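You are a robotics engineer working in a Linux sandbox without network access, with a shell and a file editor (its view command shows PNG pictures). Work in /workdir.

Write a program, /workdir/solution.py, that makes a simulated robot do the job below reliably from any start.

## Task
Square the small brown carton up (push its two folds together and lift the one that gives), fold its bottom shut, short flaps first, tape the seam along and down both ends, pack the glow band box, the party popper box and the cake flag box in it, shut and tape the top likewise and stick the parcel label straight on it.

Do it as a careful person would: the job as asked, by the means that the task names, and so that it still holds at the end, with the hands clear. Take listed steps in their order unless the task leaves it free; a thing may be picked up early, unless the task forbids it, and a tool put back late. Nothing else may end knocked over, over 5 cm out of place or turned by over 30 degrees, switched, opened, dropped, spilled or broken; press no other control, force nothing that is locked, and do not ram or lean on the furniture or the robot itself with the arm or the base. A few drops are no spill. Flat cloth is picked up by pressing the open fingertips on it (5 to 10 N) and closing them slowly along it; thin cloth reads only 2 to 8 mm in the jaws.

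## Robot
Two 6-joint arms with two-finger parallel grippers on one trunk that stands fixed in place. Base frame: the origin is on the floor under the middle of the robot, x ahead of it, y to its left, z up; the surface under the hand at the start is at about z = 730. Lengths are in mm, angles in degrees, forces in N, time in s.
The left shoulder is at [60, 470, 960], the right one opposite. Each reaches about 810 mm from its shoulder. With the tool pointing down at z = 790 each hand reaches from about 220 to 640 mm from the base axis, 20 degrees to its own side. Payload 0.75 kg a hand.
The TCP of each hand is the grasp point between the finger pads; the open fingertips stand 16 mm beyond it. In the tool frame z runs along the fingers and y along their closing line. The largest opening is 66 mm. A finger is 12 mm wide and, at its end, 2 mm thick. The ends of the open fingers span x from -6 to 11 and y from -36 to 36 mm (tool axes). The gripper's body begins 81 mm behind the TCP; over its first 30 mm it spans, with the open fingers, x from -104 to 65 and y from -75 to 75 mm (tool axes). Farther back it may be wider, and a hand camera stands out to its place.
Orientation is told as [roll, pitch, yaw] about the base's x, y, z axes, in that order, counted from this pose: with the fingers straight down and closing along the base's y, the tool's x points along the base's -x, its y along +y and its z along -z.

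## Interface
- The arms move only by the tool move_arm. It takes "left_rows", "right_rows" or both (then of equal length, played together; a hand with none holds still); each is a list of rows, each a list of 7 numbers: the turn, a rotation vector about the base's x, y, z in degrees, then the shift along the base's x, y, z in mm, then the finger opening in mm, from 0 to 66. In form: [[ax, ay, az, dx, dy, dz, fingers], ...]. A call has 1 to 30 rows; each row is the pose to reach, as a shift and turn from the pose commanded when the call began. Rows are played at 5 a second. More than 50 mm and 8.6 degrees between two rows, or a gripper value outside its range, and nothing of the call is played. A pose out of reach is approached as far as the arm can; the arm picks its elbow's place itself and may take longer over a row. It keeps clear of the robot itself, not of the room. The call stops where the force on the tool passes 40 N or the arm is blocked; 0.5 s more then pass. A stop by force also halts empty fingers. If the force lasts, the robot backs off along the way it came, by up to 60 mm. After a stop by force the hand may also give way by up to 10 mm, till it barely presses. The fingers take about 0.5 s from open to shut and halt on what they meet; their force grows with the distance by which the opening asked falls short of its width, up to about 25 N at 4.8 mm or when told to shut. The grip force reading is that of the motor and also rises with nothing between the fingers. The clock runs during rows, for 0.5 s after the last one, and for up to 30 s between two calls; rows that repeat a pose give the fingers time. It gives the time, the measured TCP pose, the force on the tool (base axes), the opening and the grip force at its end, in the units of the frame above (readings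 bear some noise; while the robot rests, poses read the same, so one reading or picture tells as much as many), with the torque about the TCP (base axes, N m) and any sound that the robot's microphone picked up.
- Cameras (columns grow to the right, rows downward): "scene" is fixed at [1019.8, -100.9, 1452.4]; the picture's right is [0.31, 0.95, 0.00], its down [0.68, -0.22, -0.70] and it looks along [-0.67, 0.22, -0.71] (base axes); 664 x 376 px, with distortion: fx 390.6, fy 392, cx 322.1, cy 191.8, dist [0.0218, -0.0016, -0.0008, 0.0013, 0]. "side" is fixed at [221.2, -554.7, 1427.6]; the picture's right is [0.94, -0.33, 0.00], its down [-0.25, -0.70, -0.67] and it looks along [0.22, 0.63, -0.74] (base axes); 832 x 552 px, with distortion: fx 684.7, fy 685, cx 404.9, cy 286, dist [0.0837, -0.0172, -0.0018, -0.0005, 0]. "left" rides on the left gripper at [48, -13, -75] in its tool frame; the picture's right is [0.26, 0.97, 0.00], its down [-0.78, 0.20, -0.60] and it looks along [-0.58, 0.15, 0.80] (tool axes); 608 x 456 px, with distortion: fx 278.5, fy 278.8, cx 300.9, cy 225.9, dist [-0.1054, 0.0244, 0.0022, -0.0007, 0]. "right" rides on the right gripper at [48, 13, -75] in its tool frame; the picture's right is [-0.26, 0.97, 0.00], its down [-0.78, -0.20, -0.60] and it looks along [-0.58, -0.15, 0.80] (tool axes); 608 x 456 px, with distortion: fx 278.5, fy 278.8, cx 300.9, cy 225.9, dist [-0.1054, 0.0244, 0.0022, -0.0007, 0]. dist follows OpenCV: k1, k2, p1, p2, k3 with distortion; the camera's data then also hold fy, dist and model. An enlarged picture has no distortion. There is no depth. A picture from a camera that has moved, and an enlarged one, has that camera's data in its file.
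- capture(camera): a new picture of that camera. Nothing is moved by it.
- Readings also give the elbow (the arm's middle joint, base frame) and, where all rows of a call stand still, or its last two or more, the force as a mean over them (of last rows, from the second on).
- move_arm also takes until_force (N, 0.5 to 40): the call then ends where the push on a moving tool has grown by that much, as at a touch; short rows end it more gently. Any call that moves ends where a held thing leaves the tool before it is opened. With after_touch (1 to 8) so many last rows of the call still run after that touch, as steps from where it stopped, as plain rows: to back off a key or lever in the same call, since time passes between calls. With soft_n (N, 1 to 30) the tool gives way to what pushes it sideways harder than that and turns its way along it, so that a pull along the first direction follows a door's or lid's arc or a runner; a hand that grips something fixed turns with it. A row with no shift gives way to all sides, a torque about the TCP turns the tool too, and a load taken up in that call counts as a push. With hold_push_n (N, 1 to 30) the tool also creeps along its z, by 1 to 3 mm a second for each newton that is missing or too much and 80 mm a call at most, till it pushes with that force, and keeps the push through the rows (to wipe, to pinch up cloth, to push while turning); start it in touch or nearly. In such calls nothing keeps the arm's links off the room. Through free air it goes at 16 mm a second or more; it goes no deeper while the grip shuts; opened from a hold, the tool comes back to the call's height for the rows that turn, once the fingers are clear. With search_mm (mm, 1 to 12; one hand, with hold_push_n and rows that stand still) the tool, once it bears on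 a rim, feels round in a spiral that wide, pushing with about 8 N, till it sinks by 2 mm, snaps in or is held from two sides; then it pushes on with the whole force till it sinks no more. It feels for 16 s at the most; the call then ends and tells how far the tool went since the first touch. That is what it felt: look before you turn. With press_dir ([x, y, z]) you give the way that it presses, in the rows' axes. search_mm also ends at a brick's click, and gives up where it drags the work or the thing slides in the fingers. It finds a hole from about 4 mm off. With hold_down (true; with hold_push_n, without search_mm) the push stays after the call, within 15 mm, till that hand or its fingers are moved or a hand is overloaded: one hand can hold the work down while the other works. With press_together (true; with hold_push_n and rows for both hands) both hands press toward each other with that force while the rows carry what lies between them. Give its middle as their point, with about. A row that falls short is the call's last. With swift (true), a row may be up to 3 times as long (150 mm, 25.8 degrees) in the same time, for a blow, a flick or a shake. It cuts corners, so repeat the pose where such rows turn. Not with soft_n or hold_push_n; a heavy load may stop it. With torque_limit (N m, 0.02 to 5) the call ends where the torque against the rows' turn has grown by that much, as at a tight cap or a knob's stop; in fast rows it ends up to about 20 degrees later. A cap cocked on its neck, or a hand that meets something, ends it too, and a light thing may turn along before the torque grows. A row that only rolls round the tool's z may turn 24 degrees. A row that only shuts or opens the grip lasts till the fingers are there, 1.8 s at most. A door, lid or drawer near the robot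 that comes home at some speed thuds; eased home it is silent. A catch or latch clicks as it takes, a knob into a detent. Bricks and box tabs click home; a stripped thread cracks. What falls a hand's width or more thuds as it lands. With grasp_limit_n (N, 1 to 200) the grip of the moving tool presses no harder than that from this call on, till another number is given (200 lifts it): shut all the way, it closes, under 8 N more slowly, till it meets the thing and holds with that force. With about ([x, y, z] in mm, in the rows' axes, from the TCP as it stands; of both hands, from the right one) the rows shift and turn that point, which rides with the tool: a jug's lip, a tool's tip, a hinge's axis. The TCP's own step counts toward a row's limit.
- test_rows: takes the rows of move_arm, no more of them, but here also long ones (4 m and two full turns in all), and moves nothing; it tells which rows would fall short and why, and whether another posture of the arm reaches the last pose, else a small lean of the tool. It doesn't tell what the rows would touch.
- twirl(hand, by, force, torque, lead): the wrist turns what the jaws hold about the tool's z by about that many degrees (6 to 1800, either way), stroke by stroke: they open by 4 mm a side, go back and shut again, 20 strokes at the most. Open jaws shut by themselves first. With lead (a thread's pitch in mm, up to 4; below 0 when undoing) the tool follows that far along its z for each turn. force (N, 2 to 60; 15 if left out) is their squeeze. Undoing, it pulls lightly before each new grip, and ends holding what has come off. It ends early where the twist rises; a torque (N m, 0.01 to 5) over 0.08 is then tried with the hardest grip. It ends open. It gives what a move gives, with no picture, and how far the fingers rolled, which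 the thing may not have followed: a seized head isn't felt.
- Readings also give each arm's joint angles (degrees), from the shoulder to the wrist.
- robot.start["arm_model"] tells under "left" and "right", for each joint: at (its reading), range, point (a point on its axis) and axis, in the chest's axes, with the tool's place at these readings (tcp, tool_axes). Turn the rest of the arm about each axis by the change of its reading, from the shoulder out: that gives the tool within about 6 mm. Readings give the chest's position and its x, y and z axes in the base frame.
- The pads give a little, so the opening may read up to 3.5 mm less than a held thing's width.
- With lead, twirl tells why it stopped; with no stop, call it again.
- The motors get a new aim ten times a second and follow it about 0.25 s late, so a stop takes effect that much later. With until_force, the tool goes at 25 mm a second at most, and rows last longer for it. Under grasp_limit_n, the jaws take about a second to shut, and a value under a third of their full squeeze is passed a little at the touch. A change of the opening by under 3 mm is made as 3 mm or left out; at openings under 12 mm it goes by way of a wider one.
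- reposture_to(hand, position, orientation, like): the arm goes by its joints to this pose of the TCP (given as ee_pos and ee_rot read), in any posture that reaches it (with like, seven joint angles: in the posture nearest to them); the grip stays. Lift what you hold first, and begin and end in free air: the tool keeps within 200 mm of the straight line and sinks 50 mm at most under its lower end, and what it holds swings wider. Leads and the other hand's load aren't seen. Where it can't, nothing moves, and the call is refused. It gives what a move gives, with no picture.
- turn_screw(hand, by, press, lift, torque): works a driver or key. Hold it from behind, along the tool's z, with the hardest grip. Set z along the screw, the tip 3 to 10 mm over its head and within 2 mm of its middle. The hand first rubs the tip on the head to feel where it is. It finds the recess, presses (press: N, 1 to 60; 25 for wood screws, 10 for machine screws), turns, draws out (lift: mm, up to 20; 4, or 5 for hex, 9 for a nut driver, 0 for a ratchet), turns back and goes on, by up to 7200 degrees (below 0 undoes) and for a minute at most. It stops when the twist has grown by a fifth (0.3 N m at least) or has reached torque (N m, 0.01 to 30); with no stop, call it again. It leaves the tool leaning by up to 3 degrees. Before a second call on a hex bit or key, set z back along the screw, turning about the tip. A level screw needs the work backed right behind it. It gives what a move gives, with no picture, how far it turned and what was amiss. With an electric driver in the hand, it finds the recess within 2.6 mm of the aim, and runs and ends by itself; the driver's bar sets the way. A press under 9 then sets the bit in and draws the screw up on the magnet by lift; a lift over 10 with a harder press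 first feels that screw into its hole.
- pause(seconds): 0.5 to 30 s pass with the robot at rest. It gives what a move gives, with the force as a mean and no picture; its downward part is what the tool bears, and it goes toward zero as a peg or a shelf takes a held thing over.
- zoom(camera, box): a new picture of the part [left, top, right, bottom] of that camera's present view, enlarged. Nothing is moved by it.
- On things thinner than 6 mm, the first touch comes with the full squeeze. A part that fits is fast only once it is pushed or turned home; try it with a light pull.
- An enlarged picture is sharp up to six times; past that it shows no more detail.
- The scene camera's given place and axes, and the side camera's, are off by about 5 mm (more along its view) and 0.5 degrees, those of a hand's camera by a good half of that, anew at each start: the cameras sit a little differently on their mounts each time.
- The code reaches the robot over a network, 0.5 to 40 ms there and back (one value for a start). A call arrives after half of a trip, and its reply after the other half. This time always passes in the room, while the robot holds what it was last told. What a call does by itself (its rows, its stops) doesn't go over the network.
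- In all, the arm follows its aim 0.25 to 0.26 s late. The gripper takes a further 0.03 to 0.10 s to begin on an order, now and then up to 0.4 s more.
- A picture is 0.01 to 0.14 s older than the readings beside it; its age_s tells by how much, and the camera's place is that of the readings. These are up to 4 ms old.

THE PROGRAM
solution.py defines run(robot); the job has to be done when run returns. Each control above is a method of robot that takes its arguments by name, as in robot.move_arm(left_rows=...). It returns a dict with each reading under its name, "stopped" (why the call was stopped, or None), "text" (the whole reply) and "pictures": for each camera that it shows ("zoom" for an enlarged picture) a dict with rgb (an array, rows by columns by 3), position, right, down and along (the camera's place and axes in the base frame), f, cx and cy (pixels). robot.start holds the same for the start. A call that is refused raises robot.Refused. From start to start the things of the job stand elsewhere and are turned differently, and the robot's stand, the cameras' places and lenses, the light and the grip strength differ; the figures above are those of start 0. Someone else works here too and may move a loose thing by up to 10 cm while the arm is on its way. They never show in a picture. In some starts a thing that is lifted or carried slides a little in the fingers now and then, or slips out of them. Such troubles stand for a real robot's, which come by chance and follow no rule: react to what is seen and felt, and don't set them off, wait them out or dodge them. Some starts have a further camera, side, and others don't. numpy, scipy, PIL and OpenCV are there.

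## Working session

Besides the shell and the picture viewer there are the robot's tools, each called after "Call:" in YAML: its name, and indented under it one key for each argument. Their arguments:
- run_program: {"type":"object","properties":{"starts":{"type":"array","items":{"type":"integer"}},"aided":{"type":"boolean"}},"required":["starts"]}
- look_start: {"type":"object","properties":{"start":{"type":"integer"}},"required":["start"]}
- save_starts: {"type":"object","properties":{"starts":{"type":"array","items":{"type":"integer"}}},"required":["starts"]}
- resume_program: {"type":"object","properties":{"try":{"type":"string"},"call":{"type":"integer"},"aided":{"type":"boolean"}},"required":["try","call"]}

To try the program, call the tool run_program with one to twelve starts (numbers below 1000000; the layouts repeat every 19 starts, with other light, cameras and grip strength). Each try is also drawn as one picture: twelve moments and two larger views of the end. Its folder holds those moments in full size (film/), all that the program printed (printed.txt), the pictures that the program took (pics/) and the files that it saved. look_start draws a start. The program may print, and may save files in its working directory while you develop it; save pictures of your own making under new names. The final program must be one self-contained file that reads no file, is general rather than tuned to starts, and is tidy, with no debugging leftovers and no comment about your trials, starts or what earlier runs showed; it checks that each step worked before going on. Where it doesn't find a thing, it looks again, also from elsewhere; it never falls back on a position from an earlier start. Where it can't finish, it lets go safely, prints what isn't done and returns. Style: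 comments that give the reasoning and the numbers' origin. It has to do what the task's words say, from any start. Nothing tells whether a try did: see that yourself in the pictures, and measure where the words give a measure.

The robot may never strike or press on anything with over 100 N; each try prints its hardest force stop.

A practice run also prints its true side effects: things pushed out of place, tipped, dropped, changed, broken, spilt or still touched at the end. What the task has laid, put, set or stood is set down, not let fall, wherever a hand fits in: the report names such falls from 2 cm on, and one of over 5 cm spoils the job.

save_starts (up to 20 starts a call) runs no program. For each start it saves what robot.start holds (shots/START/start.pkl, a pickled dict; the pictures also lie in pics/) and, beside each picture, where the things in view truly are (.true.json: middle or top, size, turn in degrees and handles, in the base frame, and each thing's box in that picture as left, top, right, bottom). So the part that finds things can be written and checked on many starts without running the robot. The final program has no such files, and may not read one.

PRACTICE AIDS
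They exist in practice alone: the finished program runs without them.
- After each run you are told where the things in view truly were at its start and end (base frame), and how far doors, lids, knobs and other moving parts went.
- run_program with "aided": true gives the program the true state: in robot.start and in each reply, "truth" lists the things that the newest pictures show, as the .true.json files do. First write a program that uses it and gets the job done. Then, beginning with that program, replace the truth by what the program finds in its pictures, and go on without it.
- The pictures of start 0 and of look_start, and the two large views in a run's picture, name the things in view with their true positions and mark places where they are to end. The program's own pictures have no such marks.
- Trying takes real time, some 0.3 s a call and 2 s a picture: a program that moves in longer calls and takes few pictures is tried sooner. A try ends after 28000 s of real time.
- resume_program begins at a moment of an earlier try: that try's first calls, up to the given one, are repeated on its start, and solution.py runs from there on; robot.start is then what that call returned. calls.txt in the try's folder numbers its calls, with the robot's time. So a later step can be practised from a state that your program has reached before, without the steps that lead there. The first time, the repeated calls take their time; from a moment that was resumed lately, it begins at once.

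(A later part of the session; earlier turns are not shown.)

View /workdir/w/m1.png

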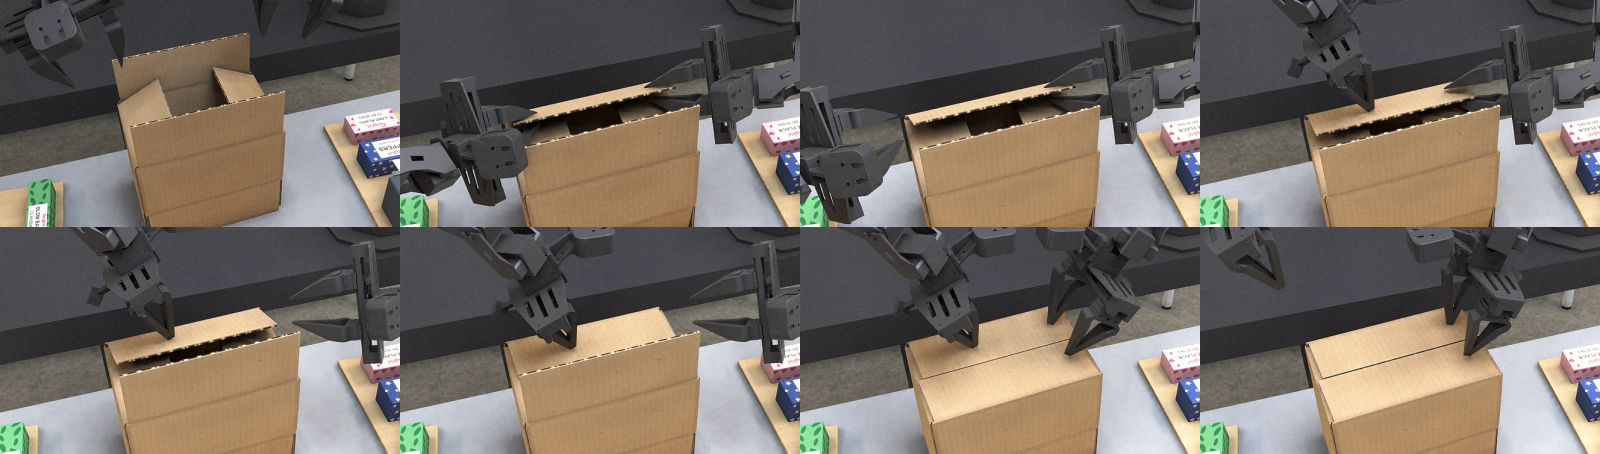

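```bash
cd /workdir; ls w; cat w/core.py
```

```text
an1.py
an2.py
an3.py
an4.py
an5.py
base.py
bot.py
col.py
core.py
dev.py
dry.py
e1.py
e10.py
e11.py
e12.py
e13.py
e14.py
e15.py
e16.py
e17.py
e18.py
e19.py
e2.py
e20.py
e21.py
e22.py
e23.py
e24.py
e25.py
e26.py
e27.py
e28.py
e29.py
e3.py
e30.py
e31.py
e4.py
e5.py
e6.py
e7.py
e8.py
e9.py
fl.py
gl.py
gunlib.py
last.sh
lay.py
m1.png
m2.png
mk.sh
mont.py
ortho.py
rl.py
sfm.py
sh.py
import re
import numpy as np, cv2
from scipy.spatial.transform import Rotation
from scipy.optimize import least_squares

HANDS = ('left', 'right')
X, Y, Z = np.eye(3)
DOWN = np.diag([-1., 1, -1])
TABLE = 730.


class Trouble(Exception):
    """A step that did not work and cannot be mended."""


def turn(vector):
    return Rotation.from_rotvec(np.asarray(vector, float), degrees=True).as_matrix()


def rotvec(R):
    return Rotation.from_matrix(R).as_rotvec(degrees=True)


def Rx(a):
    c, s = cos(a), sin(a)
    return np.array([[1, 0, 0], [0, c, -s], [0, s, c]])


def Ry(a):
    c, s = cos(a), sin(a)
    return np.array([[c, 0, s], [0, 1, 0], [-s, 0, c]])


def Rz(a):
    c, s = cos(a), sin(a)
    return np.array([[c, -s, 0], [s, c, 0], [0, 0, 1]])


def cos(a):
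    return np.cos(np.radians(a))


def sin(a):
    return np.sin(np.radians(a))


def atan2(y, x):
    return np.degrees(np.arctan2(y, x))


def wrap(a, period=360.):
    return (a + period / 2) % period - period / 2


def norm(v):
    return float(np.linalg.norm(v))


def unit(v):
    return np.asarray(v, float) / norm(v)


def vec(*values):
    return np.array(values, float)


def heading(az):
    return vec(cos(az), sin(az), 0)


def lean(az, tilt, roll=0.):
    return Rz(az) @ Ry(-tilt) @ DOWN @ Rz(roll)


def tool(z, y):
    z = unit(z)
    y = unit(y - z * (z @ y))
    return np.column_stack([np.cross(y, z), y, z])


SIGN = {'left': -1, 'right': 1}
LIMITS = np.array([[-175, 175], [-104, 70], [2, 178], [-175, 175], [-105, 126], [-175, 175]], float)
STIFFNESS = np.array([3.6, 7., 5.5, 1.3, 2., 1.])
UPPER, KINK, FORE, HAND = np.hypot(60, 300), atan2(60, 300), 300., 199.7


def shoulder(h):
    return vec(60, -470 * SIGN[h], 960)


def links(h, q):
    s = SIGN[h]
    upper = Rz(s * q[0]) @ Ry(q[1])
    fore = upper @ Ry(q[2])
    elbow = shoulder(h) + upper @ vec(60, 0, 300)
    wrist = elbow + FORE * fore[:, 2]
    R = fore @ Rz(s * q[3]) @ Ry(q[4]) @ Rz(s * q[5])
    return elbow, wrist, wrist + HAND * R[:, 2], R


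def forward(h, q):
    return links(h, q)[2:]


def inverse(h, p, R, near=None):
    s = SIGN[h]
    w = p - HAND * R[:, 2] - shoulder(h)
    c = (w @ w - UPPER ** 2 - FORE ** 2) / (2 * UPPER * FORE)
    if abs(c) > 1:
        return None
    bend, waist = np.degrees(np.arccos(c)), atan2(w[1], w[0])
    rise = atan2(np.hypot(w[0], w[1]), w[2]) - atan2(FORE * sin(bend), UPPER + FORE * c)
    M = (Rz(waist) @ Ry(rise + bend)).T @ R
    q = vec(s * waist, rise - KINK, bend + KINK, s * atan2(M[1, 2], M[0, 2]),
            np.degrees(np.arccos(np.clip(M[2, 2], -1, 1))), s * atan2(M[2, 1], -M[2, 0]))
    if near is None:
        return q
    options = [q, q * vec(1, 1, 1, 1, -1, 1) + vec(0, 0, 0, 180, 0, 180)]
    options = [near + wrap(o - near) for o in options]
    return min(options, key=lambda o: np.abs(o - near).sum())


def wrench(force, at=(0, 0, 0)):
    return np.r_[force, np.cross(at, force) / 1000]


def give(h, q, push):
    if not np.any(push):
        return np.zeros(6)
    p, R = forward(h, q)
    moved = [forward(h, q + step) for step in np.eye(6) * .01]
    levers = np.array([np.r_[(p1 - p) / 1000, np.radians(rotvec(R1 @ R.T))] for p1, R1 in moved]) / np.radians(.01)
    return levers @ push / STIFFNESS


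def margin(q):
    return -180. if q is None else float(min((q - LIMITS[:, 0]).min(), (LIMITS[:, 1] - q).min()))


class Arms:
    def __init__(self, robot):
        self.robot, self.last = robot, robot.start
        self.offset = {h: np.zeros(6) for h in HANDS}
        self.grip = {h: self.last[h + '_width'] for h in HANDS}
        self.aim, self.push, self.sent, self.sense, self.trim = {}, {}, {}, {}, {}
        for h in HANDS:
            self.adopt(h)

    def call(self, name, **arguments):
        self.last = getattr(self.robot, name)(**arguments)
        return self.last

    def reading(self, h):
        coarse = np.delete(np.array(self.last[h + '_joint angles'], float), 2)
        R = Rotation.from_euler('xyz', self.last[h + '_ee_rot'], degrees=True).as_matrix() @ DOWN
        fine = inverse(h, np.array(self.last[h + '_ee_pos'], float), R, coarse)
        return coarse if fine is None or np.abs(fine - coarse).max() > .5 else fine

    def joints(self, h):
        return self.reading(h) + self.offset[h]

    def pose(self, h):
        return forward(h, self.joints(h))

    def goal(self, h):
        return forward(h, self.aim[h])

    def error(self, h):
        return self.pose(h)[0] - self.goal(h)[0]

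    def width(self, h):
        return self.last[h + '_width']

    def adopt(self, h):
        self.aim[h], self.sent[h] = self.joints(h), self.reading(h)
        self.sense[h], self.trim[h], self.push[h] = np.zeros(6), np.zeros(6), np.zeros(6)

    def lag(self, h, q, sense):
        out = np.hypot(*(links(h, q)[1] - shoulder(h))[:2])
        middle = vec(0, .11 + .0023 * out, .385, 0, .075, 0)
        band = vec(.205, .62 + .00077 * out, .505, .3, .295, .3)
        return middle - sense * band + self.trim[h]

    def jump(self, h, p, R, flipped=False):
        q = inverse(h, p, R)
        if flipped and q is not None:
            q = wrap(q * vec(1, 1, 1, 1, -1, 1) + vec(0, 0, 0, 180, 0, 180))
        if margin(q) < 2:
            raise Trouble(f'the {h} arm does not reach {np.round(p)}')
        self.jump_joints(h, q)

    def jump_joints(self, h, q):
        sense, self.trim[h] = np.sign(q - self.aim[h]), np.zeros(6)
        sent = q - self.offset[h] - self.lag(h, q, sense)
        p, R = forward(h, sent)
        self.call('reposture_to', hand=h, position=p.tolist(), like=np.insert(sent, 2, 0).tolist(),
                  orientation=Rotation.from_matrix(R @ DOWN).as_euler('xyz', degrees=True).tolist())
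        self.aim[h], self.sent[h], self.sense[h] = q, sent, sense

    def plan(self, way, step, twist):
        hands = [h for h in HANDS if any(h in stop for stop in way)]
        now = {h: (*self.goal(h), self.grip[h], self.push[h]) for h in hands}
        q, rows = dict(self.aim), []
        for stop in way:
            to = {h: [a if b is None else b for a, b in zip(now[h], (*stop.get(h, ()), *[None] * 4))] for h in hands}
            for h in hands:
                to[h][3] = to[h][3] if len(to[h][3]) == 6 else wrench(to[h][3])
            spin = {h: rotvec(to[h][1] @ now[h][1].T) for h in hands}
            count = int(max(max(norm(to[h][0] - now[h][0]) / step, norm(spin[h]) / twist, norm(to[h][3] - now[h][3]) / 4) for h in hands) - 1e-6) + 1
            for t in np.arange(1, count + 1) / count:
                for h in hands:
                    p = now[h][0] + t * (to[h][0] - now[h][0])
                    q[h] = inverse(h, p, turn(t * spin[h]) @ now[h][1], q[h])
                    if q[h] is None or margin(q[h] - self.offset[h]) < 1:
                        raise Trouble(f'the {h} arm does not reach {np.round(p)} {q[h]}')
                rows.append({h: (q[h], *(now[h][k] + t * (to[h][k] - now[h][k]) for k in (2, 3))) for h in hands})
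            now = to
        return rows

    def play(self, rows, carrying=False, **options):
        hands = list(rows[0])
        sent, sense, steps = dict(self.sent), dict(self.sense), []
        wish = {h: self.aim[h] + give(h, self.aim[h], self.push[h]) for h in hands}
        for row in rows:
            before = dict(sent)
            for h, (q, _, push) in row.items():
                q = q + give(h, q, push)
                sense[h] = np.clip(sense[h] + (q - wish[h]) / .05, -1, 1)
                wish[h], sent[h] = q, q - self.offset[h] - self.lag(h, q, sense[h])
            ends = [(forward(h, before[h]), forward(h, sent[h])) for h in hands]
            parts = int(max(max(norm(b[0] - a[0]) / 49, norm(rotvec(b[1] @ a[1].T)) / 8.4) for a, b in ends)) + 1
            for t in np.arange(1, parts + 1) / parts:
                steps.append({h: (before[h] + t * (sent[h] - before[h]), sense[h], *row[h]) for h in hands})
        held = {h: (self.sent[h], self.sense[h], self.aim[h], self.grip[h], self.push[h]) for h in HANDS}
        while steps:
            batch, arguments = steps[:30], {}
            for h in batch[0]:
                p0, R0 = forward(h, self.sent[h])
                poses = [(*forward(h, s[h][0]), s[h][3]) for s in batch]
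                arguments[h + '_rows'] = [np.r_[rotvec(R @ R0.T), p - p0, g].tolist() for p, R, g in poses]
                self.sent[h], self.sense[h], self.aim[h], self.grip[h], self.push[h] = batch[-1][h]
            stopped = self.call('move_arm', **arguments, **options)['stopped']
            if not stopped:
                steps = steps[30:]
                continue
            for h in HANDS:
                self.adopt(h)
            if carrying or 'left the tool' not in stopped:
                return False
            row = int(re.search(r'row (\d+)', stopped).group(1))
            steps = [{**held, **s} for s in steps[row - 1:]]
        return True

    def move(self, way, step=40., twist=7., **options):
        return self.play(self.plan(way, step, twist), **options)

    def go(self, h, p=None, R=None, g=None, push=None, **options):
        return self.move([{h: (p, R, g, push)}], **options)

    def shift(self, h, by, **options):
        return self.go(h, self.goal(h)[0] + by, **options)

    def settle(self, *hands, within=.7, tries=3):
        for _ in range(tries):
            off = [h for h in hands if norm(self.error(h)) > within]
            if not off:
                break
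            back, there = {}, {}
            for h in off:
                miss = self.aim[h] - self.joints(h)
                side = np.where(self.sense[h] < 0, -1., 1.)
                again = (miss * side < -.03) | (np.abs(self.sense[h]) < 1)
                self.trim[h] = self.trim[h] - np.clip(miss, -.6, .6)
                back[h] = (self.aim[h] - .4 * side * again, self.grip[h], self.push[h])
                there[h] = (self.aim[h], self.grip[h], self.push[h])
            self.play([back, back, there])
```

```bash
cd /workdir; cat w/dev.py w/gl.py w/sh.py w/e31.py w/mk.sh w/last.sh
```

```text
import pickle, os, sys, json, copy, time
_log=open('log.txt','w') if os.getcwd().startswith('/workdir/runs') else sys.stdout
def print(*a):
    _log.write(' '.join(str(x) for x in a)+'\n'); _log.flush()
def F(v,n=1): return np.round(np.asarray(v,float),n).tolist()
CAL0={'right':dict(off=np.array([0.33,0.25,-0.48,-2.8,0.79,-1.61]),dt=np.array([.75,-.17,-1.75]),dr=np.array([-.12,.15,0])),
      'left':dict(off=np.array([-.36,-.09,-.24,1.88,-1.42,-.19]),dt=np.array([2.26,-1.6,-2.97]),dr=np.array([-.07,.25,0]))}
def project_(cam,P):
    P=np.atleast_2d(P)-np.array(cam['position']); z=P@np.array(cam['along']); x=P@np.array(cam['right'])/z; y=P@np.array(cam['down'])/z
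    if 'dist' in cam:
        k1,k2,p1,p2,k3=cam['dist']; r=x*x+y*y; d=1+k1*r+k2*r*r+k3*r**3
        x,y=x*d+2*p1*x*y+p2*(r+2*x*x),y*d+p1*(r+2*y*y)+2*p2*x*y
    return np.column_stack([cam['f']*x+cam['cx'],cam.get('fy',cam['f'])*y+cam['cy']])
class Dev(Arms):
    def __init__(s,robot,resume=None,cal=CAL0):
        s.n=0; s.tr={}; s.hist={}; s.reads={}; s.mem={}; s.cams=dict(robot.start['pictures'])
        super().__init__(robot)
        if cal:
            s.offset={h:cal[h]['off'] for h in HANDS}
            for h in HANDS: s.adopt(h)
        if resume:
            d=pickle.load(open(f'/workdir/runs/{resume[0]}/state.pkl','rb')); s.n=resume[1]; s.cams=d['cams']
            s.__dict__.update(copy.deepcopy(d['hist'][s.n])); s.hist={k:v for k,v in d['hist'].items() if k<=s.n}
            s.push={h:np.r_[v,np.zeros(6-len(v))] for h,v in s.push.items()}
        s.note(robot.start)
    def note(s,r):
        for t in r.get('truth',[]): s.tr[t['name'].replace('small brown ','')]=t
    def save(s):
        s.hist[s.n]=copy.deepcopy({k:getattr(s,k) for k in('aim','push','sent','sense','trim','grip','offset','mem','tr')})
        s.reads[s.n]={h:(s.joints(h),s.last[h+'_contact_force']) for h in HANDS}; pickle.dump(dict(hist=s.hist,cams=s.cams,reads=s.reads),open('state.pkl','wb'))
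    def call(s,name,**a):
        r=getattr(s.robot,name)(**a); s.n+=1; s.note(r)
        if name not in('capture','zoom'):
            s.last=r
            if r['stopped']: print(f'#{s.n} STOPPED',r['stopped'])
            for l in r['text'].split('\n'):
                if 'ound' in l or 'hear' in l: print(f'#{s.n} SOUND',l[:200])
        s.save(); return r
    def jump_joints(s,h,q): super().jump_joints(h,q); s.save()
    def play(s,rows,**k): r=super().play(rows,**k); s.save(); return r
    def show(s,tag='',hs=HANDS):
        L=s.last
        for h in hs:
            p,R=s.pose(h); pc,Rc=s.goal(h)
            print(f"#{s.n} {tag} {h[0]} p={F(p,0)} e={F(p-pc)} er={norm(rotvec(R@Rc.T)):.1f} F={F(L[h+'_contact_force'],0)} w={L[h+'_width']} q345={[int(v) for v in s.joints(h)[3:]]}".replace('.0,',',').replace('.0]',']').replace(', ',','))
    def cap(s,c): return s.call('capture',camera=c)['pictures'][c]
    def see(s,c,P,r):
        cam=s.cams[c]; u=project_(cam,P)[0]; k=r*cam['f']/((np.array(P)-cam['position'])@cam['along']); H,W=cam['rgb'].shape[:2]
        return s.call('zoom',camera=c,box=[int(v) for v in(max(0,u[0]-k),max(0,u[1]-k*H/W),min(W,u[0]+k),min(H,u[1]+k*H/W))])['pictures']['zoom']
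    def wait(s,t): s.call('pause',seconds=t)
    def state(s,tag=''):
        t=s.tr; c=t['carton']; nm=lambda k:''.join(w[0] for w in k.split()[1:]).upper().replace('WALL','W')
        print(f"#{s.n} {tag} carton {F(c['centre'],0)} yaw {c['yaw']} tilt {c['tilt']}",' '.join(f"{nm(k)}={v['now']:.0f}" for k,v in sorted(t.items()) if 'now' in v and (abs(v['now'])>=.5) and k not in('carton back wall',)))
def tip(P,R,at=(0,0,16)): return np.array(P,float)-R@np.array(at,float),R
ROLLER=vec(141.5,-50.5,0)
def inhand(beta=48,o=(53,-13,39)):
    c,s=cos(beta),sin(beta); return vec(*o),np.array([[c,0,s],[0,-1,0],[s,0,-c]]).T
def gunR(az,al):
    d=heading(az); x=-(cos(al)*d+sin(al)*Z); y=-sin(al)*d+cos(al)*Z
    return np.column_stack([x,y,np.cross(x,y)])
def guntool(P,az,al,ih):
    o,Q=ih; R=gunR(az,al)@Q.T; return np.array(P,float)-R@(o+Q@ROLLER),R
def roller(b,ih):
    o,Q=ih; p,R=b.pose('right'); return p+R@(o+Q@ROLLER)
def gunstate(b,tag=''):
    t=b.tr['red tape gun']; p,R=b.pose('right'); d=R.T@(np.array(t['centre'])-t['handles'][0])
    print(f'#{b.n}',tag,'gun c',F(R.T@(t['centre']-p)),'h',F(R.T@(t['handles'][0]-p)),'beta',F(atan2(d[2],d[0])),'yw',F(atan2(-d[1],np.hypot(d[0],d[2]))),'yaw',t['yaw'],'tilt',t['tilt'],'w',b.width('right'))
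def take_gun(b,G,yaw):
    h='right'; A=Rz(yaw); P=G+A@vec(-56,-18,-5); R=A@DOWN@Rz(-179.9)
    b.jump(h,P+150*Z,A@DOWN@Rz(-90)); b.go(h,None,R,twist=8); b.go(h,P+35*Z,g=50); b.go(h,P,step=10); b.settle(h)
    b.go(h,g=0); b.go(h); b.show('shut',[h])
    N=G+A@vec(150,-18,-29)
    b.move([{h:(N+A@Ry(a)@A.T@(P-N)+10*Z,)} for a in(10,20,30,40,55,70)],step=12); b.shift(h,vec(-40,0,50))
    b.cap('right'); gunstate(b,'lifted')
def gunat(P,az,al,ih,f=(0,0,0)):
    p,R=guntool(P,az,al,ih); o,Q=ih
    return {'right':(p,R,0,wrench(np.array(f,float),P-p)+wrench(3.5*Z,R@(o+Q@vec(35,-5,0))))}
def pry(b):
    t_=b.tr['red tape gun']; p,R=b.pose('right'); d=R.T@(np.array(t_['centre'])-t_['handles'][0]); return f"yw {atan2(-d[1],np.hypot(d[0],d[2]))-10.3:.1f} beta {atan2(d[2],d[0]):.1f} w {b.width('right')} c {F(R.T@(t_['centre']-p),0)}"
def carton(b):
    t=b.tr['carton']; az=t['yaw']%180; v=heading(az-90); c=vec(*t['centre']); return c+76.7*v*(1 if abs(wrap(t['yaw']-az))>90 else -1),az
SIDE={'left':1,'right':-1}
def handR(h,az,lam,th,far=False):
    s=SIDE[h]; w=heading(az-90)*(1 if far else -1)      # outward across the long flap
    R=turn(np.cross(w,Z)*th)@lean(az+90+90*s,lam); return s,w,R,np.sign(R[:,1]@w)
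def shut(b,c,az,st,look):
    u=heading(az); H=vec(c[0],c[1],c[2]+50.3)
    def edge(h,sa,up=0,out=0,f=0,th=0,fl=0,over=None):
        s,w,R,o=handR(h,az,56,th); n=w*cos(th)+Z*sin(th); P=H+s*u*(110+out)+(up-1)*Z+w*(76.7-sa)
        g=66 if over is None else min(66,(H+76.7*w-P)@n+1.75-12-over); K=vec(15.2,-o*(g/2+12),-17)
        return {h:(P-R@K,R,g,wrench(-f*Z,R@K)+wrench(-fl*n,R@vec(0,o*g/2,0)))}
    both=lambda *a,**k:{**edge('left',*a,**k),**edge('right',*a,**k)}
    def withdraw(h):
        p,R=b.goal(h); g=b.grip[h]; p=p+8*Z
        b.move([{h:(p-3*Z,R,g+12,np.zeros(3))},{h:(p-65*R[:,2],R,g+16)}],step=10)
    for h in HANDS: b.jump(h,*edge(h,52,90,70)[h][:2])
    b.move([both(54,46,50),both(54,46,3)],step=15); b.move([both(74,44)]); b.settle(*HANDS)
    b.move([both(74,10,f=3),both(74,0,f=7),both(74,0,f=13)],step=6)
    b.move([both(74,f=13,th=a,fl=np.interp(a,[0,40],[1,3]),over=np.interp(a,[0,40,62],[0,5,10])) for a in(10,20,30,40,50,56,62)],step=6,twist=4); st('tilted')
    withdraw('right'); st('right out')
    c,az=look(); u=heading(az); H=vec(c[0],c[1],c[2]+50.3)
    def press(a,r,f=0,up=0):
        s,w,R,o=handR('right',az,22,(a-90)*.6); n=w*cos(a)+Z*sin(a)
        return {'right':(*tip(H-35*u+w*(76.7-r*sin(a))+Z*(r*cos(a)+up)+1.75*n,R,(7,0,16)),0,-f*unit(n+Z))}
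    b.go('right',b.goal('right')[0]+70*Z); b.move([press(55,52,up=60),press(55,52,up=10)],step=25); b.move([press(60,52,3),press(72,52,7)],step=5); st('over')
    withdraw('left'); st('left out')
    b.move([press(80,52,10),press(90,52,20)],step=5); st('near 90')
    def far(a,f=0,out=0,up=0):
        s,w,R,o=handR('left',az,35,0,True); n=w*cos(a)+Z*sin(a); r=np.interp(a,[0,90],[55,43])
        return {'left':(*tip(H+80*u+w*(76.7-r*sin(a))+Z*(r*cos(a)+up)+(1.75+out)*n,R,(7,o*33,16)),66,-f*n)}
    b.go('left',b.goal('left')[0]+70*Z); b.move([far(0,0,20,60),far(0,0,15)],step=25)
    b.move([far(a,np.interp(a,[0,40,90],[1,6,14])) for a in range(0,91,10)],step=6); st('far 90')
    hold=lambda l:{'left':(*tip(H+80*u+1.7*Z,lean(az+180,l),(7,0,16)),66,-20*Z)}
    b.move([hold(35),press(90,52),press(90,52,up=20)],step=8); b.shift('right',-100*u+100*Z); b.move([hold(22)]); st('held')
def run(robot):
    b=Dev(robot,resume=('032_start0',84)); c=vec(396,27,856); az=92
    def st(t):
        b.see('scene',c+70*Z,260); b.state(t); b.show(t)
        if b.last['text'] and abs(b.tr['carton']['yaw']+88)>12: raise SystemExit
    try: shut(b,c,az,st,lambda:carton(b) if b.last['text'] else (c,az))
    except SystemExit: pass
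#!/bin/sh
cd /workdir; cat w/core.py w/dev.py $(for f in "$@"; do echo w/$f.py; done) > solution.py; python3 -c "import ast;ast.parse(open('solution.py').read())"
[ -n "$NODRY" ] || python3 w/dry.py ${START:-0}
#!/bin/bash
# usage: w/last.sh [cols] [width] [pattern] : montage of the newest run's pictures
d=$(ls -d runs/*/ | sort | tail -1); python3 w/mont.py w/m1.png ${1:-3} ${2:-600} $(ls $d/pics/*.png | grep -v '/000_' | grep -E "${3:-.}"); echo $d; ls $d/pics/*.png | grep -v '/000_' | grep -E "${3:-.}" | xargs -n1 basename | tr '\n' ' '
```

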